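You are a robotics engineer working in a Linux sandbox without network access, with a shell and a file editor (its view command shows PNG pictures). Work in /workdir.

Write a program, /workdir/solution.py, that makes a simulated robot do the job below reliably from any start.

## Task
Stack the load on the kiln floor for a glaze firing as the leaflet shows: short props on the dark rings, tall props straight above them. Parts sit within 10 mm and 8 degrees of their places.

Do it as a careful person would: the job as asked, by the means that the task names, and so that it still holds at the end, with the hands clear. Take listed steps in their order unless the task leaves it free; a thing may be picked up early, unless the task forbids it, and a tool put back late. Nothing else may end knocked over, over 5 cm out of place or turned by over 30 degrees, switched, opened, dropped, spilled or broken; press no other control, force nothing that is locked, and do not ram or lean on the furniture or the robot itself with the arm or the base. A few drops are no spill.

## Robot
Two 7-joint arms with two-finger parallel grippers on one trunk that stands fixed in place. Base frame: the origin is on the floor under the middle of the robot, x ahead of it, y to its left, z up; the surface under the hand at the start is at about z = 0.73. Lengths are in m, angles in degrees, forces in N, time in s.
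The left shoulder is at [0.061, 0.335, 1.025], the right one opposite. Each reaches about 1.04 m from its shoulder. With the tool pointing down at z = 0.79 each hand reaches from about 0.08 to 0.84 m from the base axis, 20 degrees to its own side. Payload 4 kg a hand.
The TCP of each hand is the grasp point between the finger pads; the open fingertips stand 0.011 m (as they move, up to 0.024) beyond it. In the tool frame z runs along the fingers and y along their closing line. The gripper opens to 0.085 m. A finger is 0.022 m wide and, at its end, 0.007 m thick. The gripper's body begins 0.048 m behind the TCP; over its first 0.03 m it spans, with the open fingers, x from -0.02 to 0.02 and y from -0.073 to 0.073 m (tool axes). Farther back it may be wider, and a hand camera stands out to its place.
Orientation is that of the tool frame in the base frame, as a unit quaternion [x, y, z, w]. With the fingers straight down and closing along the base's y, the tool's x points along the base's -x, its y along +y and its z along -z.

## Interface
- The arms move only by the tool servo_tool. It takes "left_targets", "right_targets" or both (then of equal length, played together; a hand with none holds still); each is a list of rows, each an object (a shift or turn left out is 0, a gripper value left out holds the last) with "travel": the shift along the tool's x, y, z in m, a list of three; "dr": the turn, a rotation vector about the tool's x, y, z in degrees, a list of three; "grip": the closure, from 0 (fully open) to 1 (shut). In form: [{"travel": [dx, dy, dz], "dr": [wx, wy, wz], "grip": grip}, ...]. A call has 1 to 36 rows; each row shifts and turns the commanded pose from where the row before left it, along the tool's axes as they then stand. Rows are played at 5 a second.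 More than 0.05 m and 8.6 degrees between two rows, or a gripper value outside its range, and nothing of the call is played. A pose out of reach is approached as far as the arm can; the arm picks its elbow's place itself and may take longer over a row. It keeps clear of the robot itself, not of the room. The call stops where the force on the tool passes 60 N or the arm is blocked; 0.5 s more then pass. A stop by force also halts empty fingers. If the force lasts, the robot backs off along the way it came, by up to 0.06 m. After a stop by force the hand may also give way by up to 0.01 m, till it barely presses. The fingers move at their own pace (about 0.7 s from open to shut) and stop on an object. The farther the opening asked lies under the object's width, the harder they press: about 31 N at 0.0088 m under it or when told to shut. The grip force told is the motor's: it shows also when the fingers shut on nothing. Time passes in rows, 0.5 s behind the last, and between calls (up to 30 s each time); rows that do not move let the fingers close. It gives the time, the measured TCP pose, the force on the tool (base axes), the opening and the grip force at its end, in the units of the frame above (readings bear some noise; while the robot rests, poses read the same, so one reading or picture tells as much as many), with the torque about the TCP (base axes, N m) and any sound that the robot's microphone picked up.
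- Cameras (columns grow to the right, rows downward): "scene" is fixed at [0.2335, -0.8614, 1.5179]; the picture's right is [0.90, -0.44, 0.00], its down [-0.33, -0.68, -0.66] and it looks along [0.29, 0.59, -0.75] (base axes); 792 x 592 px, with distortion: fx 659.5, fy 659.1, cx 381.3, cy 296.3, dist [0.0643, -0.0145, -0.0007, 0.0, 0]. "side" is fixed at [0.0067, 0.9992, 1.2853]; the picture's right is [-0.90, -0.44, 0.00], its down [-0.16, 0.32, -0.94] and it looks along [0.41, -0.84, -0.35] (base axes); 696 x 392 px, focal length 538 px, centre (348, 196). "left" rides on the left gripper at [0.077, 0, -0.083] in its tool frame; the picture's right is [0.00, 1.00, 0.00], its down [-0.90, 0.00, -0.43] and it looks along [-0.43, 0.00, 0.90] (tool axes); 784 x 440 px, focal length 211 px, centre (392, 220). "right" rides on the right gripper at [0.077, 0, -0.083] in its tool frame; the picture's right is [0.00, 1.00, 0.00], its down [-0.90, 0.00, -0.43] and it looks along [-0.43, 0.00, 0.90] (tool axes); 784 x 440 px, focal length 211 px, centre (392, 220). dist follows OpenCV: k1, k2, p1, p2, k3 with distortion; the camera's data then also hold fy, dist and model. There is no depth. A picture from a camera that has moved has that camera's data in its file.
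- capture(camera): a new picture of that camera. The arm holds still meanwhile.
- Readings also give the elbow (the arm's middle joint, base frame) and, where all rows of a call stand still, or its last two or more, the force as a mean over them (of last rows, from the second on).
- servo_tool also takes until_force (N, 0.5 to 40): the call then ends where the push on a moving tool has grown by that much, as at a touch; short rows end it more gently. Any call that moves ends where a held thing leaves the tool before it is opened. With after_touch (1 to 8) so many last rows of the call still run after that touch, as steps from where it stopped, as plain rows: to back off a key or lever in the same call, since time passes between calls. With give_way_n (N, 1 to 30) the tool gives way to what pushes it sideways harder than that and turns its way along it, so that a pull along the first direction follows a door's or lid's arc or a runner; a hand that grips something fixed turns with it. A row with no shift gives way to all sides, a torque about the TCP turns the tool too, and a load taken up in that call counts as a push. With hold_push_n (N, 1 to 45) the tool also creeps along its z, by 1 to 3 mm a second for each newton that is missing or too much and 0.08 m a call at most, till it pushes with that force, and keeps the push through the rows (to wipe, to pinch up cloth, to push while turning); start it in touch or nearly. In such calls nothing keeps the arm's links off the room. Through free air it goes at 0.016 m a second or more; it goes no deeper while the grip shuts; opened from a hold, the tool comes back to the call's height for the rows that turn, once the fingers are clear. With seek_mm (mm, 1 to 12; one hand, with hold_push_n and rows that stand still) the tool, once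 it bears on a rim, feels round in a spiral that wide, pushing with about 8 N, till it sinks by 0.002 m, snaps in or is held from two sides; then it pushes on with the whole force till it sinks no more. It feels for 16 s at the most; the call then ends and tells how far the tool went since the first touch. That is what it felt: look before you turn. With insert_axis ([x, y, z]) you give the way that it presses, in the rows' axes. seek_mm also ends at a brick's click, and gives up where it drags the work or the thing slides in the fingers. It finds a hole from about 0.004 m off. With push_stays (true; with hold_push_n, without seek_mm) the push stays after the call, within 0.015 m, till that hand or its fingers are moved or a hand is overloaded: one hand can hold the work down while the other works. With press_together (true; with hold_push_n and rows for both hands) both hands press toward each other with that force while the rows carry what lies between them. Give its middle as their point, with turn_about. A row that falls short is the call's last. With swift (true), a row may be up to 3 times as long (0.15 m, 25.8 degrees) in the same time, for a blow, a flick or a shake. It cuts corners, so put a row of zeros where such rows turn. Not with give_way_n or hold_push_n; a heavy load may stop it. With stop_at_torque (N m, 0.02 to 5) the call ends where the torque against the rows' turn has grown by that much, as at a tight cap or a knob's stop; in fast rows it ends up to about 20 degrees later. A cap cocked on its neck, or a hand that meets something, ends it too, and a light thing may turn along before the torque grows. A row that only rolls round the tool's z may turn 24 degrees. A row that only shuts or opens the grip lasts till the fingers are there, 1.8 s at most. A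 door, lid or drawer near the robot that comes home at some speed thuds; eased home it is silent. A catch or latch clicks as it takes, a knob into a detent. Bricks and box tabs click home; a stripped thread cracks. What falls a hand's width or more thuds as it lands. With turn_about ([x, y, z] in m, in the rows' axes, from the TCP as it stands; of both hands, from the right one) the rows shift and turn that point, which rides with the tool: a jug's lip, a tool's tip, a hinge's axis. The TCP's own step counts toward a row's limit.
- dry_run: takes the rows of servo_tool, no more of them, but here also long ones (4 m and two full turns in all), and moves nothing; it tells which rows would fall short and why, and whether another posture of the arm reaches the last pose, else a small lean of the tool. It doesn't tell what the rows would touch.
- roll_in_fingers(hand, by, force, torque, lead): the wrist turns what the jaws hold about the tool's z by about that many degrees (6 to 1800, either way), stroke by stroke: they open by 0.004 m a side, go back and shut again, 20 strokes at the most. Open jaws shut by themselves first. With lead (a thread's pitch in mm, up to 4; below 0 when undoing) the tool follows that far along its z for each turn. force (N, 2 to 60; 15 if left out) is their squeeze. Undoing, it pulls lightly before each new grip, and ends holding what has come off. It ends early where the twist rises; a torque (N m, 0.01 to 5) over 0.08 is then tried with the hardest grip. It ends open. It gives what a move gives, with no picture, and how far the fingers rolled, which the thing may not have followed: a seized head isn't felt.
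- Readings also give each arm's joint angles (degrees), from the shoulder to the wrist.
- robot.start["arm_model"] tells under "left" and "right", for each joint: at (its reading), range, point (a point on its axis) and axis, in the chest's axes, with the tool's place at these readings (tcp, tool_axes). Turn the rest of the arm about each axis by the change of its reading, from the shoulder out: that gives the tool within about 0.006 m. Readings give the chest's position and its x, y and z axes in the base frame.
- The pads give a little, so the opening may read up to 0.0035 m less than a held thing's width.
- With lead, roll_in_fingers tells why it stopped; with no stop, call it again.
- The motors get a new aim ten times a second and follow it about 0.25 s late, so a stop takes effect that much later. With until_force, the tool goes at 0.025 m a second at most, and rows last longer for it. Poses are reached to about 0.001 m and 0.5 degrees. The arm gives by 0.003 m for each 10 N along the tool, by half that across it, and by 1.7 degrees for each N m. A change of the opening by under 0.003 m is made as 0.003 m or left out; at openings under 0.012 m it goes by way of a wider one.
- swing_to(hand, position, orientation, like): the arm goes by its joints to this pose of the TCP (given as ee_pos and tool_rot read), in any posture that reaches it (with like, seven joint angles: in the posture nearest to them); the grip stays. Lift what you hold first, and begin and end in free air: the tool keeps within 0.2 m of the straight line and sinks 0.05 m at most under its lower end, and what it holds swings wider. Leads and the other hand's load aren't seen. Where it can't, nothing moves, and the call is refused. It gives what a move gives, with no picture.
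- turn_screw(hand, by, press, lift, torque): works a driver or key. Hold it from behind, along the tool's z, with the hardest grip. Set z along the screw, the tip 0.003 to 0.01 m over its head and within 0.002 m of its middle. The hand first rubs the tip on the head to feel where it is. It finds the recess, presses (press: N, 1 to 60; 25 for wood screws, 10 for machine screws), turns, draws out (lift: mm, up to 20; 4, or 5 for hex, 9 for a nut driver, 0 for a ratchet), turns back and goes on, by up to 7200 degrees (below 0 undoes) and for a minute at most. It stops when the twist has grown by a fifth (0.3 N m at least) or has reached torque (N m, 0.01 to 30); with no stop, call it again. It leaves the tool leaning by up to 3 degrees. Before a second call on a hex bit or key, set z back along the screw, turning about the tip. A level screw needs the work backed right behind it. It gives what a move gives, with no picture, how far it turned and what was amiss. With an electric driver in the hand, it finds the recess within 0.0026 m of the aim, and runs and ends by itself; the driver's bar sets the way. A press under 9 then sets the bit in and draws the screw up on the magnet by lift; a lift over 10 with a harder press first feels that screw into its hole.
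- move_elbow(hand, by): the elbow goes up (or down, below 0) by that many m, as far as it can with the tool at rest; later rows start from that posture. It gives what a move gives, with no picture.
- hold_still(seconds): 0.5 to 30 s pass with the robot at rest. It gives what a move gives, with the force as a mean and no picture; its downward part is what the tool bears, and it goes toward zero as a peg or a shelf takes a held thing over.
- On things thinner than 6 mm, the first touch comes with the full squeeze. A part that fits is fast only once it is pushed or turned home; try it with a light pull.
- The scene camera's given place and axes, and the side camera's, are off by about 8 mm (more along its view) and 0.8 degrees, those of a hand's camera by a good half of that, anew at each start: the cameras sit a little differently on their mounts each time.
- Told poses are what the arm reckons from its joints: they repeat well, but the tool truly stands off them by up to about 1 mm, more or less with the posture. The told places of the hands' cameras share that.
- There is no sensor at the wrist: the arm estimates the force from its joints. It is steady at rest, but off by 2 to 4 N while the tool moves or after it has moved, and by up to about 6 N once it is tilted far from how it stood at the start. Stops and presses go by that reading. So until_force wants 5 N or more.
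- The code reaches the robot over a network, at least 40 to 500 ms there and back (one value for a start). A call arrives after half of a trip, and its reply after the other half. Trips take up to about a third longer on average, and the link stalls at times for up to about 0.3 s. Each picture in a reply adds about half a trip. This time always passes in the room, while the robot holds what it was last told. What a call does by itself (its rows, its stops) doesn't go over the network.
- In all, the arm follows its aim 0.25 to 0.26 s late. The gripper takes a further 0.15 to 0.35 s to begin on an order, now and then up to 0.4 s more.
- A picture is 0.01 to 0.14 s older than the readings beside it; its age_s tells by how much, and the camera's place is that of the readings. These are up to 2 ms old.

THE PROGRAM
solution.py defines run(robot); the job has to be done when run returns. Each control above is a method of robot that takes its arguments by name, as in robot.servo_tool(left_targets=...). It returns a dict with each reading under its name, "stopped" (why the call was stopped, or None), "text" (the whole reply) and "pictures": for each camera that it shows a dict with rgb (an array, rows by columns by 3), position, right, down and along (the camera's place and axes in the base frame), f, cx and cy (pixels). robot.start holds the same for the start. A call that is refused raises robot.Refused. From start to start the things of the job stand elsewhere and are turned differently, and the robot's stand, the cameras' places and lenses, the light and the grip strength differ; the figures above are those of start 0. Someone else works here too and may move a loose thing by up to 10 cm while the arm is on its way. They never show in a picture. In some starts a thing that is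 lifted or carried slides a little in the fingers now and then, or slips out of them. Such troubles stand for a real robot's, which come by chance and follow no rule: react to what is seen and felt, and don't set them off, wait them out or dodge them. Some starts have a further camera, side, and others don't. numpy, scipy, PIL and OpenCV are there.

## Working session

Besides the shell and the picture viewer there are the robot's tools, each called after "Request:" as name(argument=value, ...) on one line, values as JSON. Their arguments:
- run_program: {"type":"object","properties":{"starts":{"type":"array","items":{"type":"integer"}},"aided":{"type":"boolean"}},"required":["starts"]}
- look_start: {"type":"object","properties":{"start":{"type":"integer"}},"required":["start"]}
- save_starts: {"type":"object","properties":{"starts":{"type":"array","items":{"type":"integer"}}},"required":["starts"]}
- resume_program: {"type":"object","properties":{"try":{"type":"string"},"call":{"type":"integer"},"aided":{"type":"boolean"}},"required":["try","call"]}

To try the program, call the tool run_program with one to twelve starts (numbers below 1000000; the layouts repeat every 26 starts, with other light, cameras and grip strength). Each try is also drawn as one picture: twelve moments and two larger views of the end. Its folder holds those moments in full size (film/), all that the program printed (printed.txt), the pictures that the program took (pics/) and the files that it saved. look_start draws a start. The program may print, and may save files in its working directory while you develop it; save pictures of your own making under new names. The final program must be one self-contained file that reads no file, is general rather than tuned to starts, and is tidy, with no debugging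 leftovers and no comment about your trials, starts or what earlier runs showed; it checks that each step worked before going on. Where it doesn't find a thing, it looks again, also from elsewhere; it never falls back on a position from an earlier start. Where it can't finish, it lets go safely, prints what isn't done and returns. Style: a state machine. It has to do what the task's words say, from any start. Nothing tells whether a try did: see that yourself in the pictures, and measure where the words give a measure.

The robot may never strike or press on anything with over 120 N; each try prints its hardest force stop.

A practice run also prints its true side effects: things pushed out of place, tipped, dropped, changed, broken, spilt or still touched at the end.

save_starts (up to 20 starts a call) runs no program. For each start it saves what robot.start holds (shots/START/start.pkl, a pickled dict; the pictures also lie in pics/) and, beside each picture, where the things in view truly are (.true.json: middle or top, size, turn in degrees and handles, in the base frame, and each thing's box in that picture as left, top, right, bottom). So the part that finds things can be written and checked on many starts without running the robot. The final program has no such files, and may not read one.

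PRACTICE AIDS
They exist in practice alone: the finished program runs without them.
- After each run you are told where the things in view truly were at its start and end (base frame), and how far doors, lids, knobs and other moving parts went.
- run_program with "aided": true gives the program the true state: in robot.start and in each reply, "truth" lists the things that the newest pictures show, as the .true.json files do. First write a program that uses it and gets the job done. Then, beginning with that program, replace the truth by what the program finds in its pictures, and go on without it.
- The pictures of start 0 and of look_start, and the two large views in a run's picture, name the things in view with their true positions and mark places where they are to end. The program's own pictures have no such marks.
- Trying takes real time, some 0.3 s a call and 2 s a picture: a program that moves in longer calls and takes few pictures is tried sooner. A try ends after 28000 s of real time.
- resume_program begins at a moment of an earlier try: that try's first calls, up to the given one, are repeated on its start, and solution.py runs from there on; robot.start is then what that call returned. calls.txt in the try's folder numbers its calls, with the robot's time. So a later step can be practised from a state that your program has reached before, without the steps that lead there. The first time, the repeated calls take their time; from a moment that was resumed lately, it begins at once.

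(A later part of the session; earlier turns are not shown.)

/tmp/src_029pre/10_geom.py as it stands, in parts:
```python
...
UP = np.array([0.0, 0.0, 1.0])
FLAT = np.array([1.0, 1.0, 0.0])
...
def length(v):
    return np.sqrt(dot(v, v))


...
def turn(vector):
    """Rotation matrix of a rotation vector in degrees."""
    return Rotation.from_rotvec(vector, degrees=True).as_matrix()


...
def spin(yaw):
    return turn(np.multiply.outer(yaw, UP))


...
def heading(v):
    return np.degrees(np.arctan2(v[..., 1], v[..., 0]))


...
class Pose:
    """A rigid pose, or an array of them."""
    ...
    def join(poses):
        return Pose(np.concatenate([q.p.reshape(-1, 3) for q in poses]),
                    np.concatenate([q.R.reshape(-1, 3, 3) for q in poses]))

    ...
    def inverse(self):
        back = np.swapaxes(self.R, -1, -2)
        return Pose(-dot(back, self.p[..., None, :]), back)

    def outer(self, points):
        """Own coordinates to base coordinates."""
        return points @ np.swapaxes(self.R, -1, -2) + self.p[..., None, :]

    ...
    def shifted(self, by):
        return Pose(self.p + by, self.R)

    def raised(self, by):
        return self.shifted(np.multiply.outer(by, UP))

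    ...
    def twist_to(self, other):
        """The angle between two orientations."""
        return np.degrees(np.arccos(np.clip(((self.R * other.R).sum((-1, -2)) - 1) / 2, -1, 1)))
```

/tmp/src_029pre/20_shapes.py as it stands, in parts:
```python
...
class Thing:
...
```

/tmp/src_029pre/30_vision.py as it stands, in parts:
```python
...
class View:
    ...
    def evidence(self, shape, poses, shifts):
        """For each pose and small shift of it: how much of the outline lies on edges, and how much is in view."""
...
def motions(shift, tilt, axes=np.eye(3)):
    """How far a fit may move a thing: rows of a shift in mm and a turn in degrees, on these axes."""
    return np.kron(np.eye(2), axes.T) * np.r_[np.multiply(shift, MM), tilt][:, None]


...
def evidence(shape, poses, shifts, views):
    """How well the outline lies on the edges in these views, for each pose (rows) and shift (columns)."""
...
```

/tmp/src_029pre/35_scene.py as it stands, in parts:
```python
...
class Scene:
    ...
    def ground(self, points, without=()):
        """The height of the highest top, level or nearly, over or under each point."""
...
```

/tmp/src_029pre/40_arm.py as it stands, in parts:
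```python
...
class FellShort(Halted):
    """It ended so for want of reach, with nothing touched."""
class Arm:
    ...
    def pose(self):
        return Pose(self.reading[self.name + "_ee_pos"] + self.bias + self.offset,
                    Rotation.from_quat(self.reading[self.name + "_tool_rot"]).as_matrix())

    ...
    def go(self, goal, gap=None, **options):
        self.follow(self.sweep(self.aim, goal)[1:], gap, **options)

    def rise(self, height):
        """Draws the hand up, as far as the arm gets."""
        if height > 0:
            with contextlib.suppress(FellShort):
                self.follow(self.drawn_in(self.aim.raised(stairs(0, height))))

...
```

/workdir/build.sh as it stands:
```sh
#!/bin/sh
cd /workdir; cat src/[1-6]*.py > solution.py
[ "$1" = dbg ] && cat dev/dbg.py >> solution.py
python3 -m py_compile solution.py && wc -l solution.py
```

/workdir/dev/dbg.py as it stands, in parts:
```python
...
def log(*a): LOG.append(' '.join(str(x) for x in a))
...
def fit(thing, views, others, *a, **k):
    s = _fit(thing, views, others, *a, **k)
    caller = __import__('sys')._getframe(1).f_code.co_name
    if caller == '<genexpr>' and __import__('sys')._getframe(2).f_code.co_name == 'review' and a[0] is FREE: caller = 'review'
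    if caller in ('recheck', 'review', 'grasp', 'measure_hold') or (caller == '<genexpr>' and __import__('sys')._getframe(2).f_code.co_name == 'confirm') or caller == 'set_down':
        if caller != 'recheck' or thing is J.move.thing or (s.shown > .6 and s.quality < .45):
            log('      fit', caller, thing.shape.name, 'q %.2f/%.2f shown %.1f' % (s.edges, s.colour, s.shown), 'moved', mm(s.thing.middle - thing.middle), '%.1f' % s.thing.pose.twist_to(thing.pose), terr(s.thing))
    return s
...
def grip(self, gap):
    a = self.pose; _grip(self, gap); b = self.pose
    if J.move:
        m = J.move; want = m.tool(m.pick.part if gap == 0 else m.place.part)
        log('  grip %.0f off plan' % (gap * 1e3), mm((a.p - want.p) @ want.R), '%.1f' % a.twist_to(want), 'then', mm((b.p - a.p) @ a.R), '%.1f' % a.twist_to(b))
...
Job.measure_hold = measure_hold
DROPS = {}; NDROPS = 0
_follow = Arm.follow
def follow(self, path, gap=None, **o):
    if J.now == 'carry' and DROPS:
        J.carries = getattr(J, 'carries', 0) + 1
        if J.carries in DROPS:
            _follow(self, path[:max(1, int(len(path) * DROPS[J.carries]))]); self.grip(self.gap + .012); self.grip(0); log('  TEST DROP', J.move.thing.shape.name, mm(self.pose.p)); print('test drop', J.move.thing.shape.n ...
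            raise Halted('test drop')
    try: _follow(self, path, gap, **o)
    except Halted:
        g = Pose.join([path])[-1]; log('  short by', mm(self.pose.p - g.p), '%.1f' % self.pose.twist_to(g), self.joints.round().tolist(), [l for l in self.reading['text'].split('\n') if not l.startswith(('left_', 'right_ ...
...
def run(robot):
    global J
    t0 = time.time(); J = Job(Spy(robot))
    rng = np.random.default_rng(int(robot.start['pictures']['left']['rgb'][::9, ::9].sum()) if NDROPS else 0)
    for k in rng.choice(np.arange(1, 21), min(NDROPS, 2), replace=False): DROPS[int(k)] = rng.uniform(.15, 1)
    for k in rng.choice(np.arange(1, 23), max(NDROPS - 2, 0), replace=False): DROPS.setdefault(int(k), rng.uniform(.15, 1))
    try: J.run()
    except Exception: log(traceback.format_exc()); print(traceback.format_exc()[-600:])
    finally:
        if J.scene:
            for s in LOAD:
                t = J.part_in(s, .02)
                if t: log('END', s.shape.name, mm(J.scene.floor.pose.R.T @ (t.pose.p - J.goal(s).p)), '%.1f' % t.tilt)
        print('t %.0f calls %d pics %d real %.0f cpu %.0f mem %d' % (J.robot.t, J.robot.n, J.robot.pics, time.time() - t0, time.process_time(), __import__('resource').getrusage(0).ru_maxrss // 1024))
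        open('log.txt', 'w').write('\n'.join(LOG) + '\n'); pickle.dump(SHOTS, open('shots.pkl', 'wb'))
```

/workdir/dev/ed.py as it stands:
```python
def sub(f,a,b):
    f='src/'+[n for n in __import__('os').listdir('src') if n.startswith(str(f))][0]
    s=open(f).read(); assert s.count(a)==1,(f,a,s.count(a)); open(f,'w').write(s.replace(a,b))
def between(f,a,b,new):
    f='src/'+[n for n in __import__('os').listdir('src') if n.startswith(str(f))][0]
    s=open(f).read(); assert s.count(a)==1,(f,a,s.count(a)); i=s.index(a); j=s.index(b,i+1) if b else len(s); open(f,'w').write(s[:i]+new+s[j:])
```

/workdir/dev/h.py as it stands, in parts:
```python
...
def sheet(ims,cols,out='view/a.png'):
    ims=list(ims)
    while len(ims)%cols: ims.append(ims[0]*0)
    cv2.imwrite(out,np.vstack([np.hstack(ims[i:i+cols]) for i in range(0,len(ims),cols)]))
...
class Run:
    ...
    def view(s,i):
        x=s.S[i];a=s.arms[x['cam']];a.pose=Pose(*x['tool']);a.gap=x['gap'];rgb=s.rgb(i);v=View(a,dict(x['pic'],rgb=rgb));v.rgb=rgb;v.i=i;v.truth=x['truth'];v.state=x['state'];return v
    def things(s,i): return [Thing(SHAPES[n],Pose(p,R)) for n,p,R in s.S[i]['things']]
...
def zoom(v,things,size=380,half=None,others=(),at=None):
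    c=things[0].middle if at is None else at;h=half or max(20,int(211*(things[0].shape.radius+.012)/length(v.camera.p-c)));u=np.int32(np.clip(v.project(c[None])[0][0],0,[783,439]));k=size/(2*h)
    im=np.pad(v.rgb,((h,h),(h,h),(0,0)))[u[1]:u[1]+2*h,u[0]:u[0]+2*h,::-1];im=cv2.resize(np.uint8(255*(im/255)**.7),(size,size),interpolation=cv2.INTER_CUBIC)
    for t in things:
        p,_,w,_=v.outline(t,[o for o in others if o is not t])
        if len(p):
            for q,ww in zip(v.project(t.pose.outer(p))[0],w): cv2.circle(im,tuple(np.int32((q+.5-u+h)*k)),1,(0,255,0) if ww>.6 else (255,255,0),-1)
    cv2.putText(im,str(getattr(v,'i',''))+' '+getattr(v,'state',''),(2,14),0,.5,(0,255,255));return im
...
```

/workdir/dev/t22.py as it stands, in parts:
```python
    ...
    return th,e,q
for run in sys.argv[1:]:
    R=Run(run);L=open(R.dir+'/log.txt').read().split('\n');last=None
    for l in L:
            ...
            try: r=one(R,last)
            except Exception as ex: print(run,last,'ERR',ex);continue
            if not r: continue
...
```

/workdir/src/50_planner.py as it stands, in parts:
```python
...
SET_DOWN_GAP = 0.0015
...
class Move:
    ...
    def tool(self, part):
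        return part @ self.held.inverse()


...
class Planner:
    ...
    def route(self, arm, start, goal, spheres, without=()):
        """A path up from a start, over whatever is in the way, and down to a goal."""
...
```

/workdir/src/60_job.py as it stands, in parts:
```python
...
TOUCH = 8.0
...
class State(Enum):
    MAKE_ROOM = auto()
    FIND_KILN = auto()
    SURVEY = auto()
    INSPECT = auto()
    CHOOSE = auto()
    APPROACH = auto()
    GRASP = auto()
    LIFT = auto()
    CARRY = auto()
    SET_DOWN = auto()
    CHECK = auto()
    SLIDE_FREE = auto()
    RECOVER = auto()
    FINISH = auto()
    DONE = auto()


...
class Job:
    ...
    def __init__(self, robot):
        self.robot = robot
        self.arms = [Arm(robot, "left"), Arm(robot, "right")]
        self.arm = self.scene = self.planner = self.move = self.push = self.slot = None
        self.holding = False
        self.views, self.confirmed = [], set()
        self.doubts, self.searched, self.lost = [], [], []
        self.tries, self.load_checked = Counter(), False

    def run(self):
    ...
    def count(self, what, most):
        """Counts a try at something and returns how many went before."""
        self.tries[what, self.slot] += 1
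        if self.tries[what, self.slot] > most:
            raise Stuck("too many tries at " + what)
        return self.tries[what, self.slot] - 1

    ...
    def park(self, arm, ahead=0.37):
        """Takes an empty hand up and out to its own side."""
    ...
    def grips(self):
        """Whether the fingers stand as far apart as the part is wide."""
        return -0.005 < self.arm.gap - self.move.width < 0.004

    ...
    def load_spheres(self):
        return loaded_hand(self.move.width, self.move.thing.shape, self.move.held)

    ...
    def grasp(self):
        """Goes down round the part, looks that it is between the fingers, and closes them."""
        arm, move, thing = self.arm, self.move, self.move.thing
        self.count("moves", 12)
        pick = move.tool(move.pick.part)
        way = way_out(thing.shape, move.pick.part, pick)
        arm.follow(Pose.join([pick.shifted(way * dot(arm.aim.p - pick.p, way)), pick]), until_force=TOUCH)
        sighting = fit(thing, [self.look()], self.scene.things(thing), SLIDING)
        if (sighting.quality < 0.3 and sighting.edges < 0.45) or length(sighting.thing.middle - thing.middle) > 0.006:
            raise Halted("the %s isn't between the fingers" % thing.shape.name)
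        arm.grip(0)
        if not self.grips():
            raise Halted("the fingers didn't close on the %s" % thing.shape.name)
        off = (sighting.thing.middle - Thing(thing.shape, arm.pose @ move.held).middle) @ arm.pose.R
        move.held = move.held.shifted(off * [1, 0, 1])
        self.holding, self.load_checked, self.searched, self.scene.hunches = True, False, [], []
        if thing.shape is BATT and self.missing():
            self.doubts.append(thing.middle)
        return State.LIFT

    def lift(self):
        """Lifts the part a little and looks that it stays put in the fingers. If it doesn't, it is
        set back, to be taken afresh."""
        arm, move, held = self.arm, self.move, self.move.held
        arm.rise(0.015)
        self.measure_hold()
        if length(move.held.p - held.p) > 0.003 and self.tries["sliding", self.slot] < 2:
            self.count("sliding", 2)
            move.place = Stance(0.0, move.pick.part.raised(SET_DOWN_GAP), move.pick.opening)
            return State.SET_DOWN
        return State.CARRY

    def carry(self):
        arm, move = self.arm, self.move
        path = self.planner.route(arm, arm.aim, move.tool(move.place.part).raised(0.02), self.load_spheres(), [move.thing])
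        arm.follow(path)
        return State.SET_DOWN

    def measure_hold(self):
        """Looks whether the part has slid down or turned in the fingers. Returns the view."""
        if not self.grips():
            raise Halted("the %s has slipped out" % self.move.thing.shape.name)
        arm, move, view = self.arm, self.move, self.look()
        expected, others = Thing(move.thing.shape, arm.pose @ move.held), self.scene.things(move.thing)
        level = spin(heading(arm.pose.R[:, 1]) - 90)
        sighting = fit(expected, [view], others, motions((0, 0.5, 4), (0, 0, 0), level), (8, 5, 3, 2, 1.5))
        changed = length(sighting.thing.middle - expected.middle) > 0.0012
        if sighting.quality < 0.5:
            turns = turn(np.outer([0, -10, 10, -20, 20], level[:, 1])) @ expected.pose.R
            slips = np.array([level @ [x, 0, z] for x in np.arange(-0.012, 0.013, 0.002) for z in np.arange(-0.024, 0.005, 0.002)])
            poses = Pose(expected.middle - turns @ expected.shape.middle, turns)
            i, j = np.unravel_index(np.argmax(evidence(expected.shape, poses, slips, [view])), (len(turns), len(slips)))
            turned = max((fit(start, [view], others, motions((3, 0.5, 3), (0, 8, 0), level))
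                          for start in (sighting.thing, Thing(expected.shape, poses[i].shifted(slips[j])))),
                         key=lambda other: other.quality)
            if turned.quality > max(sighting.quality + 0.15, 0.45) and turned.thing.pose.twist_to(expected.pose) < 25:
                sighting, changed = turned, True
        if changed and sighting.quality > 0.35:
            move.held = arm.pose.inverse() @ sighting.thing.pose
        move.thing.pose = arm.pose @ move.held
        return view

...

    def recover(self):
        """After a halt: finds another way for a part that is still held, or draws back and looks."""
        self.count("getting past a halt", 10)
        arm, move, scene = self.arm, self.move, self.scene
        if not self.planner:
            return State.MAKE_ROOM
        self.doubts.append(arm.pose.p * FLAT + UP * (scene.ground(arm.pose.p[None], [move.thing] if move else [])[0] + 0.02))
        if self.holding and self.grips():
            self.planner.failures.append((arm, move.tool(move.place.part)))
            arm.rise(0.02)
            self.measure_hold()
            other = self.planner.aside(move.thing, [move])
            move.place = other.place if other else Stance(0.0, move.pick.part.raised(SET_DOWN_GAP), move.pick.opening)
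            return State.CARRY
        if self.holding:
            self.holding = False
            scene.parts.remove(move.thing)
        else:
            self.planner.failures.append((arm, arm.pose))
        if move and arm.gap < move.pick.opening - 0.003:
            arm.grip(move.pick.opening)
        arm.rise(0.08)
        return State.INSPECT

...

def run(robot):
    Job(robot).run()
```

```bash
cd /workdir && python3 - <<'E'
exec(open('dev/ed.py').read())
sub(60,'[0, -10, 10, -20, 20]','[0, -12, 12, -24, 24]')
sub(60,'twist_to(expected.pose) < 25','twist_to(expected.pose) < 30')
sub(60,'''    SLIDE_FREE = auto()
''','''    SLIDE_FREE = auto()
    PUT_BACK = auto()
''')
sub(60,'''        self.arm = self.scene = self.planner = self.move = self.push = self.slot = None
        self.holding = False
''','''        self.arm = self.scene = self.planner = self.move = self.push = self.slot = None
        self.holding, self.taken_at = False, None
''')
sub(60,'''        self.holding, self.load_checked, self.searched, self.scene.hunches = True, False, [], []
''','''        self.holding, self.taken_at = True, pick
        self.load_checked, self.searched, self.scene.hunches = False, [], []
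''')
between(60,'    def recover(self):','def run(robot):','''    def put_back(self):
        """Takes the held part back to where it came from, lowers it as it hangs, and lets go."""
        arm, move, thing = self.arm, self.move, self.move.thing
        with contextlib.suppress(Halted):
            arm.follow(self.planner.route(arm, arm.aim, self.taken_at.raised(0.025), self.load_spheres(), [thing]))
        with contextlib.suppress(Halted):
            fall = self.scene.fall(thing.shape, arm.aim @ move.held, [thing])
            arm.go(arm.aim.raised(SET_DOWN_GAP - fall), until_force=TOUCH)
        arm.grip(move.pick.opening)
        self.holding, thing.pose = False, arm.pose @ move.held
        self.doubts.append(thing.middle)
        arm.rise(0.08)
        return State.INSPECT

    def recover(self):
        """After a halt: has a part that is still held put back, or else draws back and looks."""
        self.count("getting past a halt", 10)
        arm, move, scene = self.arm, self.move, self.scene
        if not self.planner:
            return State.MAKE_ROOM
        self.doubts.append(arm.pose.p * FLAT + UP * (scene.ground(arm.pose.p[None], [move.thing] if move else [])[0] + 0.02))
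        if self.holding and self.grips():
            self.planner.failures += [(arm, self.taken_at), (arm, move.tool(move.place.part))]
            return State.PUT_BACK
        if self.holding:
            self.holding = False
            scene.parts.remove(move.thing)
        else:
            self.planner.failures.append((arm, arm.pose))
        if move and arm.gap < move.pick.opening - 0.003:
            arm.grip(move.pick.opening)
        arm.rise(0.08)
        return State.INSPECT

    def finish(self):
        """Sets down whatever is still held and takes the hands clear."""
        if self.holding:
            self.put_back()
        for arm in sorted(self.arms, key=lambda other: other is not self.arm):
            self.park(arm, 0.2)
        return State.DONE


''')
E
sed -i 's/^for run in sys.argv/for rn in sys.argv/; s/Run(run)/Run(rn)/; s/print(run,/print(rn,/g' dev/t22.py
cat src/35_scene.py; (timeout 550 python3 dev/t22.py 030_start122 021_start63 > /tmp/a.txt 2>&1 &  timeout 550 python3 dev/t22.py 018_start60 017_start24 > /tmp/b.txt 2>&1; wait); cat /tmp/a.txt /tmp/b.txt | cut -c1-200
```

```text
# ---------------------------------------------------------------------------------------------
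# The things on the table
# ---------------------------------------------------------------------------------------------

CLOTH_COLOUR = (9, 8, 0.55, 1.0)
VENT_SPACING = 0.046
AMPLE_ROOM = 0.03
SEEN, CLEARLY_SEEN = 0.42, 0.55


def attitudes(shape):
    """Ways in which a part may have come to rest, in groups that are searched for one by one."""
    around = spin(AROUND)
    if shape.period:
        return [around, np.concatenate([around @ turn(100 * side) for side in around[::2, :, 0]])]
    if shape.reversible:
        return [np.concatenate([around[:1], around[:12] @ turn([0, 90, 0])])]
    return [np.concatenate([around[::every] @ turn([0, tilt, 0])
                            for tilt, every in ((0, 24), (28, 2), (90, 1), (145, 2), (180, 24))])]


def resting(shape, turns):
    """Poses of a shape, so turned, that rest on the ground with their middles over the origin."""
    return Pose(-(turns @ shape.middle) * FLAT, turns).raised(-(turns[..., 2, :] @ shape.hull.T).min(-1))


def nearest_views(point, views, count):
    around = point + 0.015 * spin(np.arange(0, 360, 90))[..., 0]
    return sorted((view for view in views if view.sees(around).sum() > 2),
                  key=lambda view: length(view.camera.p - point) * max(1, view.slant(point) / 45) ** 3)[:count]


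def overlap(a, b):
    """How deep two things lie in each other."""
    if length(a.middle - b.middle) > a.shape.radius + b.shape.radius:
        return 0.0
    return -min(q.distance(p.pose.outer(np.vstack([p.shape.hull, p.shape.middle]))).min() for p, q in ((a, b), (b, a)))


def clash(a, b):
    """Whether two things can't both be where they seem."""
    return overlap(a, b) > 0.007 or (a.shape is b.shape and length(a.middle - b.middle) < a.shape.radius / 2)


class Scene:
    """Where everything was last seen."""

    def __init__(self, floor):
        self.floor, self.table = floor, Thing(TABLE, Pose(floor.pose.p - UP * BOARD.height))
        self.board, self.fixed, self.parts = None, [self.table, floor], []
        self.clutter, self.hunches = np.zeros((0, 3)), []

    def things(self, *without):
        return [thing for thing in self.fixed + self.parts if thing not in without]

    def possible(self, thing, *without):
        """Whether a thing can be where it seems, without lying in another."""
        return not any(clash(thing, other) for other in self.things(*without))

    def ground(self, points, without=()):
        """The height of the highest top, level or nearly, over or under each point."""
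        heights = np.full(points.shape[:-1], self.table.pose.p[2])
        low, high = points.reshape(-1, 3).min(0), points.reshape(-1, 3).max(0)
        for thing in self.things(self.table, *without):
            beside = length(np.maximum(low - thing.middle, thing.middle - high).clip(0) * FLAT)
            if thing.tilt < 10 and beside < thing.shape.radius:
                axis = thing.pose.axis
                top = (dot(thing.pose.p - points * FLAT, axis) + thing.shape.seat) / axis[2]
                over = thing.distance(points * FLAT + np.multiply.outer(top - 0.002, UP)) < 0
                heights = np.where(over, np.maximum(heights, top), heights)
        return heights

    def fall(self, shape, poses, without=()):
        """How far the part would sink from each of these poses."""
        hull = poses.outer(shape.hull)
        drawn_in = hull + 0.15 * (poses.outer(shape.middle[None]) - hull)
        return (hull[..., 2] - self.ground(drawn_in, without)).min(-1)

    def over(self, thing):
        """The parts that reach into a thing or lie over it."""
        column = [Thing(thing.shape, thing.pose.raised(height)) for height in np.arange(0.005, 0.2, 0.005)]
        return [other for other in self.parts if other is not thing and other.middle[2] > thing.pose.outer(thing.shape.hull)[:, 2].min()
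                and max(overlap(raised, other) for raised in column) > 0.002]

    def room(self, poses, spheres, things):
        """The least room, up to a limit, that these things and the clutter leave round spheres that
        ride on each pose. Fingertips may come closer to level tops, whose height is well known."""
        points = poses.outer(spheres[:, :3])
        count, points = points.shape[:-1], points.reshape(-1, 3)
        radii = np.broadcast_to(spheres[:, 3], count).ravel()
        rooms, reach = np.full(len(points), AMPLE_ROOM), radii + AMPLE_ROOM

        def near(corners):
            low, high = corners.min(0), corners.max(0)
            some = np.flatnonzero(points[:, 2] - reach < high[2])
            for i in (1, 0):
                some = some[np.abs(points[some, i] - (low[i] + high[i]) / 2) < (high[i] - low[i]) / 2 + reach[some]]
            return some

        for thing in things:
            some = near(thing.pose.outer(thing.shape.hull))
            if len(some):
                scale = np.where((radii[some] < 0.003) & (thing.shape in (TABLE, BOARD, FLOOR, BATT)), 5, 1)
                rooms[some] = np.minimum(rooms[some], scale * (thing.distance(points[some]) - radii[some]))
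        if len(self.clutter):
            some = near(self.clutter)
            apart = cKDTree(self.clutter).query(points[some], distance_upper_bound=reach.max())[0]
            rooms[some] = np.minimum(rooms[some], apart - radii[some])
        return rooms.reshape(count).min(-1)

    def find_fixtures(self, views):
        """Finds the board, the leaflet and heaps of cloth. Returns whether the first two were found."""
        middle = self.table.pose.p
        places = grid(middle, (0.1, 0.08), 0.007)
        board = best_fit(BOARD, places, spin(np.arange(-3.0, 4, 1.5)), views, [self.floor], SLIDING)
        places = grid(middle + [0.25, 0, 0.13], (0.09, 0.17), 0.009)
        leaflet = best_fit(LEAFLET, places, spin(np.arange(-15.0, 16, 3)) @ turn([0, -60, 0]), views, [])
        if min(board.quality, leaflet.quality) < 0.45:
            return False
        self.board = board.thing
        self.fixed += [board.thing, leaflet.thing]
        cells = grid(middle, (0.45, 0.8), 0.012)
        cells = cells[self.board.distance(cells) > 0.02] + np.outer(np.arange(0.012, 0.14, 0.012), UP)[:, None]
        seen = np.array([view.sees(cells) for view in views])
        red = [colour_match(sample(view.hsv, view.project(cells)[0], cv2.INTER_NEAREST), CLOTH_COLOUR) for view in views]
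        cells = cells[np.logical_and.accumulate((seen.sum(0) > 1) & ((seen * red).sum(0) > 0.7 * seen.sum(0)))]
        self.clutter = cells[cKDTree(cells).query_ball_point(cells, 0.05, return_length=True) > 45]
        return True

    def batt_sightings(self, views, places):
        """Fits of batts over these places, at any height and tilt, each begun from two vents in one view."""
        found, rolls = [], turn(np.outer(np.arange(-48, 49, 6), [1, 0, 0]))
        for view in views:
            for a, b in view.vents():
                b = np.outer(1 + length(b - a) * np.tan(np.radians(np.arange(-60, 61, 6))), b)
                middles = view.camera.p + (a + b) / 2 * VENT_SPACING / length(b - a)[:, None]
                turns = (turn(tipping((b - a) * FLAT, b - a)) @ spin(heading(b - a)))[:, None] @ rolls
                poses = Pose.join([Pose(middles[:, None] - turns[..., 2] * BATT.height, turns)])
                for pose in poses[np.argsort(-evidence(BATT, poses, np.zeros((1, 3)), [view])[:, 0])[:2]]:
                    guess = fit(Thing(BATT, pose), [view], self.things(), FREE, (8, 5, 3, 2))
                    if guess.quality > 0.35 and length((places - guess.thing.middle) * FLAT).min() < 0.03:
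                        found.append(fit(guess.thing, nearest_views(guess.thing.middle, views, 5), self.things(), FREE, (8, 5, 3, 2, 1.5)))
        return found

    def likely_places(self, shape, views, places):
        """Those of the places where the pictures have the shape's colour and edges in several directions."""
        inside = places + UP * min(shape.height / 2, 0.013)
        votes, weights = np.zeros((2, len(places)))
        for view in views:
            pixels = view.project(inside)[0]
            weight = sample(view.open, pixels, cv2.INTER_NEAREST) / length(places - view.camera.p) ** 4
            colour = cv2.blur(colour_match(view.hsv, shape.colour), (15, 15))
            votes += weight * sample(colour, pixels) * np.clip(sample(view.busy, pixels) / 0.06 - 0.3, 0, 1)
            weights += weight
        return places[votes > 0.4 * weights + 1e-9]

    def sightings(self, shape, turns, views, places, count):
        """The best few fits of a shape, turned in these ways, at these places."""
        places, rests = self.likely_places(shape, views, places), resting(shape, turns)
        tiles, poses, scores = np.floor(places[:, :2] / 0.045), [], []
        for tile in np.unique(tiles, axis=0):
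            here = places[(tiles == tile).all(1)]
            near = nearest_views(here.mean(0), views, 4)
            if near:
                table = evidence(shape, rests.shifted(here.mean(0)), here - here.mean(0), near)
                i, j = np.nonzero(table > 0.12)
                poses.append(rests[i].shifted(here[j]))
                scores.append(table[i, j])
        if not poses:
            return []
        poses, scores, found = Pose.join(poses), np.concatenate(scores), []
        middles = poses.outer(shape.middle[None])[:, 0]
        while len(found) < count and scores.max(initial=0) > 0.12:
            best = np.argmax(scores)
            apart = length(middles - middles[best])
            alike = np.einsum("nij,ij->n", poses.R, poses.R[best]) > 2.8 if shape.period else angle(poses.axis, poses.axis[best]) < 22
            scores[alike & (apart < 0.014)] = 0
            scores[apart < 0.03] *= 0.8
            near = nearest_views(middles[best], views, 5)
            sighting = fit(Thing(shape, poses[best]), near, self.things())
            if sighting.edges < CLEARLY_SEEN and sighting.colour > 0.6:
                other = fit(jiggled(jiggled(sighting.thing, near), near), near, self.things())
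                sighting = other if other.quality > sighting.quality + 0.15 else sighting
            sighting.edges *= min(1, 0.35 / min((length(view.camera.p - middles[best]) for view in near), default=1))
            sighting.edges *= np.clip(1.4 - abs(self.fall(shape, sighting.thing.pose)) / 0.008, 0.3, 1)
            found.append(sighting)
        return found

    def find(self, shapes, views, places, least):
        """Searches for these parts, adds those it finds with some least quality and returns their
        sightings. Keeps the other likely sightings as hunches."""
        shapes, added = list(shapes), []
        if len(self.clutter):
            places = places[cKDTree(self.clutter).query(places * FLAT + UP * (self.table.top + 0.012), distance_upper_bound=0.015)[0] > 0.015]

        def accept(found):
            for sighting in sorted(found, key=lambda s: -s.quality):
                thing = sighting.thing
                if thing.shape in shapes and sighting.quality > least and sighting.shown > 1.2 and self.possible(thing):
                    shapes.remove(thing.shape)
                    self.parts.append(thing)
                    self.settle(thing, views)
                    added.append(sighting)
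                elif sighting.quality > 0.25:
                    self.hunches.append(sighting)

        if BATT in shapes:
            accept(self.batt_sightings(views, places))
        places = places * FLAT + np.outer(self.ground(places), UP)
        accept([sighting for shape in set(shapes) - {BATT} for turns in attitudes(shape)
                for sighting in self.sightings(shape, turns, views, places, 4 + 4 * shapes.count(shape))])
        near = [thing.distance(self.clutter) < 0.02 for thing in self.parts]
        self.clutter = self.clutter[~np.any(near, 0)] if near else self.clutter
        return added

    def hunch(self, shapes, searched):
        """The likeliest place for one of these shapes, away from places searched already, or None."""
        for sighting in sorted(self.hunches, key=lambda s: -s.quality):
            thing = sighting.thing
            if thing.shape in shapes and all(length(thing.middle - point) > 0.06 for point in searched) and self.possible(thing):
                return thing.middle
        return None

    def settle(self, thing, views):
        """Sets a part that looks upright quite level on what is under it, and fits it again, unless
        it clearly leans. A batt that lies a little over the board does so on battens."""
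        if thing.shape.reversible and thing.tilt > 120:
            thing.pose = thing.reversed()
        if thing.tilt > (2 if thing.shape is BATT else 25):
            return
        R = turn(tipping(thing.pose.axis, UP)) @ thing.pose.R
        pose = Pose(thing.middle - R @ thing.shape.middle, R)
        under = Thing(BATTENS, pose.raised(self.board.top - pose.p[2]))
        if (thing.shape is BATT and abs(pose.p[2] - under.top) < 0.004
                and all(length(other.middle - under.middle) > 0.17 for other in self.fixed if other.shape is BATTENS)):
            self.fixed.append(under)
        fall = self.fall(thing.shape, pose, [thing] + [other for other in self.parts if other.middle[2] > thing.top])
        level, leaning = (fit(start, nearest_views(thing.middle, views, 4), self.things(thing), SLIDING, (3, 2, 1.5))
                          for start in (Thing(thing.shape, pose.raised(-fall * (-0.009 < fall < 0.005))), thing))
        if thing.tilt < 6 or level.edges > leaning.edges - 0.1:
            thing.pose = level.thing.pose
030_start122 45 lift cone pack old  [0.1,-2.8,-1.5] 47  new [-0.3 -5.1 -3.1] 30 | true [-0.2 -1.2  0.1] tilt 0 30 0
021_start63 179 lift lid old  [9.6,2.8,-16.0] 16  new [  9.6   2.8 -16. ] 16 | true None tilt 0 16 None
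018_start60 149 lift jar old  [0.8,7.8,-13.9] 12  new [  0.8   7.8 -13.9] 12 | true [  1.6   7.4 -15.4] tilt 89 77 73
017_start24 108 lift tumbler old  [0.2,-4.8,3.6] 12  new [ 0.2 -4.8  3.6] 12 | true [ 0.4 -1.8 -2.7] tilt 90 102 88
```

```bash
cd /workdir && cat > dev/t23.py <<'E'
exec(open('dev/h.py').read())
ims=[]
for rn,i in (('030_start122',45),('030_start122',47),('017_start24',108),('018_start60',149),('021_start63',179),('021_start69',148),('025_start76',165),('021_start66',101)):
    R=Run(rn);x=R.S[i];T=R.things(i);v=R.view(i);th=T[x['focus']];tool=Pose(*x['tool']);held=Pose(*x['held'])
    if i==47: held=Pose(*R.S[45]['held'])
    e=Thing(th.shape,tool@held);O=[t for t in T if t is not th];level=spin(heading(tool.R[:,1])-90)
    s=fit(e,[v],O,motions((0,.5,4),(0,0,0),level),(8,5,3,2,1.5));print(rn,i,th.shape.name,'plain %.2f/%.2f shown %.2f pts %.0f'%(s.edges,s.colour,s.shown,s.points),((s.thing.middle-e.middle)*1e3).round(1))
    ims.append(zoom(v,[s.thing],380,others=O))
    for a in (0,-12,12,-24,24):
        turns=turn(np.outer([a],level[:,1]))@e.pose.R;slips=np.array([level@[x,0,z] for x in np.arange(-.012,.013,.002) for z in np.arange(-.024,.005,.002)]);poses=Pose(e.middle-turns@e.shape.middle,turns)
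        ev=evidence(e.shape,poses,slips,[v])[0];j=np.argmax(ev);t=fit(Thing(e.shape,poses[0].shifted(slips[j])),[v],O,motions((3,.5,3),(0,8,0),level))
        print('   ',a,'ev %.2f  %.2f/%.2f shown %.2f pts %.0f'%(ev[j],t.edges,t.colour,t.shown,t.points),((t.thing.middle-e.middle)*1e3).round(1),round(t.thing.pose.twist_to(e.pose)))
sheet(ims,4)
E
python3 dev/t23.py
```

```text
030_start122 45 cone pack plain 0.50/0.56 shown 0.80 pts 54 [ 0.6 -0.1  1.3]
    0 ev 0.27  0.55/0.48 shown 0.85 pts 58 [-0.4 -5.3 -2.8] 0
    -12 ev 0.24  0.55/0.52 shown 0.83 pts 56 [-0.3 -4.8 -2.6] 2
    12 ev 0.28  0.57/0.55 shown 0.82 pts 56 [-0.1 -4.3 -1.9] 1
    -24 ev 0.19  0.40/0.44 shown 0.89 pts 59 [-0.1 -3.5 -2.4] 25
    24 ev 0.28  0.58/0.75 shown 0.72 pts 42 [-0.3 -5.1 -3.1] 30
030_start122 47 cone pack plain 0.51/0.73 shown 0.92 pts 62 [ 0.4 -0.   1.8]
    0 ev 0.29  0.62/0.74 shown 0.93 pts 63 [-0.2 -3.6 -1.6] 3
    -12 ev 0.20  0.62/0.74 shown 0.92 pts 62 [-0.2 -3.5 -1.7] 5
    12 ev 0.30  0.57/0.71 shown 0.96 pts 63 [-0.5 -5.6 -3. ] 16
    -24 ev 0.22  0.40/0.41 shown 0.90 pts 60 [-0.8 -7.6  2.7] 23
    24 ev 0.36  0.68/1.00 shown 0.81 pts 48 [-0.2 -4.1 -2.4] 32
017_start24 108 tumbler plain 0.49/0.42 shown 0.70 pts 30 [ 0.   0.  -0.7]
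    0 ev 0.51  0.72/0.42 shown 0.70 pts 30 [ 0.2 -2.8 -0.2] 1
    -12 ev 0.63  0.72/0.42 shown 0.70 pts 30 [ 0.2 -4.8  3.6] 12
    12 ev 0.50  0.71/0.48 shown 0.70 pts 30 [ 0.1 -4.1 -5. ] 12
    -24 ev 0.38  0.47/0.50 shown 0.88 pts 50 [ 0.1 10.9  2.6] 24
    24 ev 0.52  0.61/0.61 shown 0.80 pts 46 [ 0.1 -1.9 -8.1] 25
018_start60 149 jar plain 0.27/0.44 shown 0.66 pts 19 [ 0.3 -0.  -0.2]
    0 ev 0.40  0.47/1.00 shown 0.73 pts 22 [  0.6   7.2 -21.6] 2
    -12 ev 0.46  0.63/1.00 shown 0.66 pts 19 [  0.8   7.8 -13.9] 12
    12 ev 0.37  0.53/0.86 shown 0.82 pts 27 [  0.5   6.1 -25.7] 18
    -24 ev 0.40  0.57/1.00 shown 0.75 pts 31 [  0.7   8.8 -17.3] 25
    24 ev 0.34  0.52/0.85 shown 0.80 pts 27 [  0.4   6.2 -25.6] 19
021_start63 179 lid plain 0.40/0.87 shown 0.45 pts 21 [-0.   0.1  2.7]
    0 ev 0.41  0.69/1.00 shown 0.48 pts 23 [ 8.1  2.4 -8.7] 2
    -12 ev 0.42  0.60/1.00 shown 0.57 pts 24 [  9.6   2.8 -16. ] 16
    12 ev 0.33  0.55/1.00 shown 0.54 pts 26 [ 12.3   3.5 -23.5] 10
    -24 ev 0.39  0.60/0.91 shown 0.46 pts 19 [ 4.3  1.3 -0.9] 21
    24 ev 0.27  0.54/1.00 shown 0.41 pts 19 [ 4.9  1.  -6.3] 16
021_start69 148 disc plain 0.46/1.00 shown 0.76 pts 26 [-0.4 -0.   0.5]
    0 ev 0.33  0.44/1.00 shown 0.75 pts 25 [-0.3 -2.   4.3] 4
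    -12 ev 0.40  0.62/1.00 shown 0.85 pts 28 [ -0.3   7.  -11.2] 15
    12 ev 0.35  0.47/1.00 shown 0.72 pts 24 [-0.5 -3.8  4.1] 11
    -24 ev 0.37  0.60/1.00 shown 0.81 pts 24 [-0.8  5.4 -9.5] 17
    24 ev 0.26  0.41/1.00 shown 0.53 pts 18 [ -0.2   1.7 -23.3] 26
025_start76 165 cup plain 0.31/0.89 shown 0.60 pts 16 [0.1 0.1 1.6]
    0 ev 0.28  0.49/0.89 shown 0.60 pts 16 [ 2.8 -3.1 -5.9] 0
    -12 ev 0.30  0.50/0.85 shown 0.61 pts 16 [ 3.1 -3.5 -6.5] 12
    12 ev 0.27  0.49/0.89 shown 0.59 pts 16 [ 2.8 -3.1 -5.9] 12
    -24 ev 0.30  0.53/0.89 shown 0.57 pts 15 [ 2.8 -3.1 -6. ] 24
    24 ev 0.27  0.46/0.89 shown 0.60 pts 16 [ 3.  -3.5 -6.5] 24
021_start66 101 egg cup plain 0.43/1.00 shown 0.79 pts 32 [-0.  -0.  -0.2]
    0 ev 0.31  0.48/1.00 shown 0.79 pts 30 [ 0.1  1.8 -4.2] 0
    -12 ev 0.41  0.76/1.00 shown 0.77 pts 39 [ 0.3 -0.3 -0. ] 9
    12 ev 0.33  0.47/1.00 shown 0.92 pts 25 [  0.4  -9.3 -13.2] 9
    -24 ev 0.24  0.37/1.00 shown 0.77 pts 43 [ 0.1 -2.5 -6.8] 22
    24 ev 0.31  0.53/0.79 shown 0.72 pts 19 [0.1 0.  5.7] 25
```

View /workdir/view/a.png

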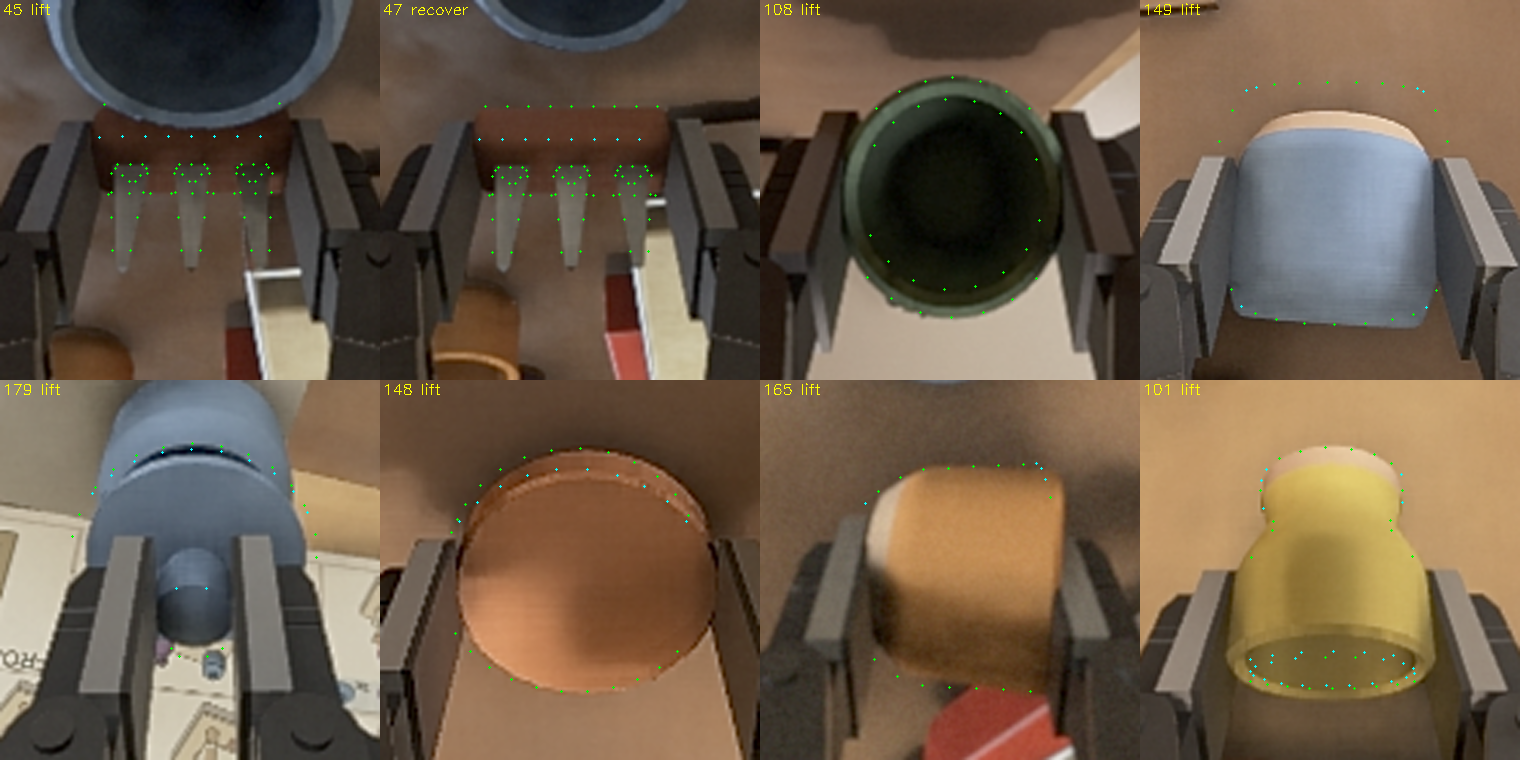

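```bash
cd /workdir && python3 - <<'E'
exec(open('dev/ed.py').read())
between(60,'''        if sighting.quality < 0.5:
            turns = turn(np.outer([0, -12''','''        if changed and sighting.quality > 0.35:''','''        if sighting.quality < 0.5:
            turns = turn(np.outer([0, -12, 12, -24, 24], level[:, 1])) @ expected.pose.R
            slips = np.array([level @ [x, 0, z] for x in np.arange(-0.012, 0.013, 0.002) for z in np.arange(-0.024, 0.005, 0.002)])
            poses = Pose(expected.middle - turns @ expected.shape.middle, turns)
            starts = Pose.join([sighting.thing.pose, poses.shifted(slips[evidence(expected.shape, poses, slips, [view]).argmax(1)])])
            found = [fit(Thing(expected.shape, start), [view], others, motions((3, 0.5, 3), (0, 8, 0), level)) for start in starts]
            worth = [other.quality - other.thing.pose.twist_to(expected.pose) / 200 for other in found]
            if max(worth) > max(sighting.quality + 0.15, 0.45):
                sighting, changed = found[np.argmax(worth)], True
''')
between(60,'    def lift(self):','    def carry(self):','''    def lift(self):
        """Lifts the part a little and looks that it stays put in the fingers. If it doesn't, it is
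        put back, to be taken afresh."""
        held = self.move.held
        self.arm.rise(0.015)
        self.measure_hold()
        if length(self.move.held.p - held.p) > 0.003 and self.tries["sliding", self.slot] < 2:
            self.count("sliding", 2)
            return State.PUT_BACK
        return State.CARRY

''')
between(60,'    def put_back(self):','    def recover(self):','''    def put_back(self):
        """Takes the held part back to where it came from and lets go once it touches down."""
        arm, move, thing = self.arm, self.move, self.move.thing
        held = self.taken_at.inverse() @ move.pick.part
        with contextlib.suppress(Halted):
            if length(arm.aim.p - self.taken_at.p) > 0.02:
                arm.follow(self.planner.route(arm, arm.aim, self.taken_at.raised(0.025), self.load_spheres(), [thing]))
        with contextlib.suppress(Halted):
            arm.go(arm.aim.raised(SET_DOWN_GAP - self.scene.fall(thing.shape, arm.aim @ held, [thing])), until_force=TOUCH)
        arm.grip(move.pick.opening)
        self.holding = False
        thing.pose = arm.aim.raised(-SET_DOWN_GAP) @ held
        return State.CHECK

''')
sub(60,'''            self.put_back()
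''','''            self.put_back()
            self.arm.rise(0.08)
''')
E
sed -n '/^class Pose/,/^def /p' src/10_geom.py; (timeout 550 python3 dev/t22.py 030_start122 021_start63 021_start69 025_start76 > /tmp/a.txt 2>&1 &  timeout 550 python3 dev/t22.py 018_start60 017_start24 021_start66 025_start79 025_start69 > /tmp/b.txt 2>&1; wait); cat /tmp/a.txt /tmp/b.txt | cut -c1-200
```

```text
class Pose:
    """A rigid pose, or an array of them."""

    def __init__(self, p, R=np.eye(3)):
        p, R = np.asarray(p, float), np.asarray(R, float)
        count = np.broadcast_shapes(p.shape[:-1], R.shape[:-2])
        self.p, self.R = np.broadcast_to(p, count + (3,)), np.broadcast_to(R, count + (3, 3))

    def __matmul__(self, other):
        return Pose(self.p + dot(self.R, other.p[..., None, :]), self.R @ other.R)

    def __getitem__(self, index):
        return Pose(self.p[index], self.R[index])

    def __len__(self):
        return len(self.p)

    def __bool__(self):
        return True

    @staticmethod
    def join(poses):
        return Pose(np.concatenate([q.p.reshape(-1, 3) for q in poses]),
                    np.concatenate([q.R.reshape(-1, 3, 3) for q in poses]))

    @property
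    def axis(self):
        return self.R[..., 2]

    def inverse(self):
        back = np.swapaxes(self.R, -1, -2)
        return Pose(-dot(back, self.p[..., None, :]), back)

    def outer(self, points):
        """Own coordinates to base coordinates."""
        return points @ np.swapaxes(self.R, -1, -2) + self.p[..., None, :]

    def inner(self, points):
        return (points - self.p[..., None, :]) @ self.R

    def shifted(self, by):
        return Pose(self.p + by, self.R)

    def raised(self, by):
        return self.shifted(np.multiply.outer(by, UP))

    def spun(self, yaw):
        return self @ Pose(np.zeros(3), spin(yaw))

    def twist_to(self, other):
        """The angle between two orientations."""
        return np.degrees(np.arccos(np.clip(((self.R * other.R).sum((-1, -2)) - 1) / 2, -1, 1)))
030_start122 45 lift cone pack old  [0.1,-2.8,-1.5] 47  new [ 0.6 -0.1  1.3] 0 | true [-0.2 -1.2  0.1] tilt 0 0 0
021_start63 179 lift lid old  [9.6,2.8,-16.0] 16  new [ 8.1  2.4 -8.7] 2 | true None tilt 0 2 None
021_start69 148 lift disc old  [-0.3,7.0,-11.2] 15  new [0. 0. 0.] 0 | true None tilt 0 0 None
021_start69 150 set_down disc old  [-0.7,-1.9,-1.1] 1  new [ 0.  -0.  -4.2] 0 | true None tilt 0 0 None
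025_start76 165 lift cup old  [3.0,-3.4,-6.5] 40  new [ 2.8 -3.1 -5.9] 0 | true None tilt 93 93 None
025_start76 167 set_down cup old  [-2.3,2.8,4.9] 40  new [0. 0. 0.] 0 | true None tilt 93 93 None
025_start76 177 set_down cup old  [-3.5,-0.7,-5.6] 40  new [-3.6 -0.7 -5.6] 0 | true None tilt 90 90 None
018_start60 149 lift jar old  [0.8,7.8,-13.9] 12  new [  0.8   7.8 -13.9] 12 | true [  1.6   7.4 -15.4] tilt 89 77 73
017_start24 108 lift tumbler old  [0.2,-4.8,3.6] 12  new [ 0.2 -2.5 -0.7] 0 | true [ 0.4 -1.8 -2.7] tilt 90 90 88
021_start66 101 lift egg cup old  [0.3,-0.3,-0.0] 9  new [ 0.3 -0.3 -0. ] 9 | true [-0.3 -1.5 -1.5] tilt 90 81 81
025_start79 208 lift jar old  [0.1,1.3,0.2] 5  new [0.1 1.2 0.2] 5 | true [0.4 0.9 0.7] tilt 80 85 86
```

```bash
cd /workdir && python3 - <<'E'
exec(open('dev/ed.py').read())
between(60,'    def put_back(self):','    def recover(self):','''    def put_back(self):
        """Takes the held part back to where it came from, or else straight down, and lets go once it stands."""
        arm, move, thing, goal = self.arm, self.move, self.move.thing, self.taken_at
        held = goal.inverse() @ move.pick.part
        try:
            if length(arm.aim.p - goal.p) > 0.02:
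                arm.follow(self.planner.route(arm, arm.aim, goal.raised(0.025), self.load_spheres(), [thing]))
        except Halted:
            if not self.grips():
                raise
            goal = arm.aim.raised(-self.scene.fall(thing.shape, arm.aim @ held, [thing]))
        with contextlib.suppress(Halted):
            arm.go(goal.raised(SET_DOWN_GAP), until_force=TOUCH)
        arm.grip(move.pick.opening)
        self.holding, thing.pose = False, goal @ held
        return State.CHECK

''')
sub(60,'''            self.put_back()
            self.arm.rise(0.08)
''','''            with contextlib.suppress(Halted):
                self.put_back()
            self.arm.rise(0.08)
''')
s=open('dev/dbg.py').read()
s=s.replace("DROPS = {}; NDROPS = 0","DROPS = {}; NDROPS = 0; HALTS = {}; NHALTS = 3")
s=s.replace("    if J.now == 'carry' and DROPS:\n        J.carries = getattr(J, 'carries', 0) + 1\n","    if J.now == 'carry':\n        J.carries = getattr(J, 'carries', 0) + 1\n        if J.carries in HALTS:\n            _follow(self, path[:max(1, int(len(path) * HALTS[J.carries]))]); log('  TEST HALT', J.move.thing.shape.name); raise FellShort('test halt ' + J.move.thing.shape.name)\n")
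s=s.replace("if NDROPS else 0)","if NDROPS or NHALTS else 0)\n    for k in rng.choice(np.arange(1, 23), NHALTS, replace=False): HALTS[int(k)] = rng.uniform(.15, 1)")
open('dev/dbg.py','w').write(s)
E
./build.sh dbg; cat dev/sum.sh dev/lg.sh
```

```text
1967 solution.py
#!/bin/sh
for d in runs/$1_*; do echo "$d: plans $(grep -c '^  plan' $d/log.txt) grasps $(grep -c '^GRASP' $d/log.txt) surveys $(grep -c '^SURVEY' $d/log.txt) looks $(grep -c 'pic ' $d/log.txt) | $(grep 'TEST DROP\|!!' $d/log.txt | grep -v 'Halted test' | cut -c3-75 | tr '\n' ';')"; done
#!/bin/sh
# usage: lg.sh run from_pattern nlines
grep -v "^    pic\|fit measure_hold\|fit <gen\|^  gap\|^CARRY\|^LIFT\|^GRASP\|^CHECK\|^SET_DOWN\|^CHOOSE\|^APPROACH\|  grip \|fit recheck\|fit grasp\|hold expected\|fit review" runs/$1/log.txt | sed -n "/$2/,\$p" | head -${3:-60} | cut -c1-${4:-170}
```

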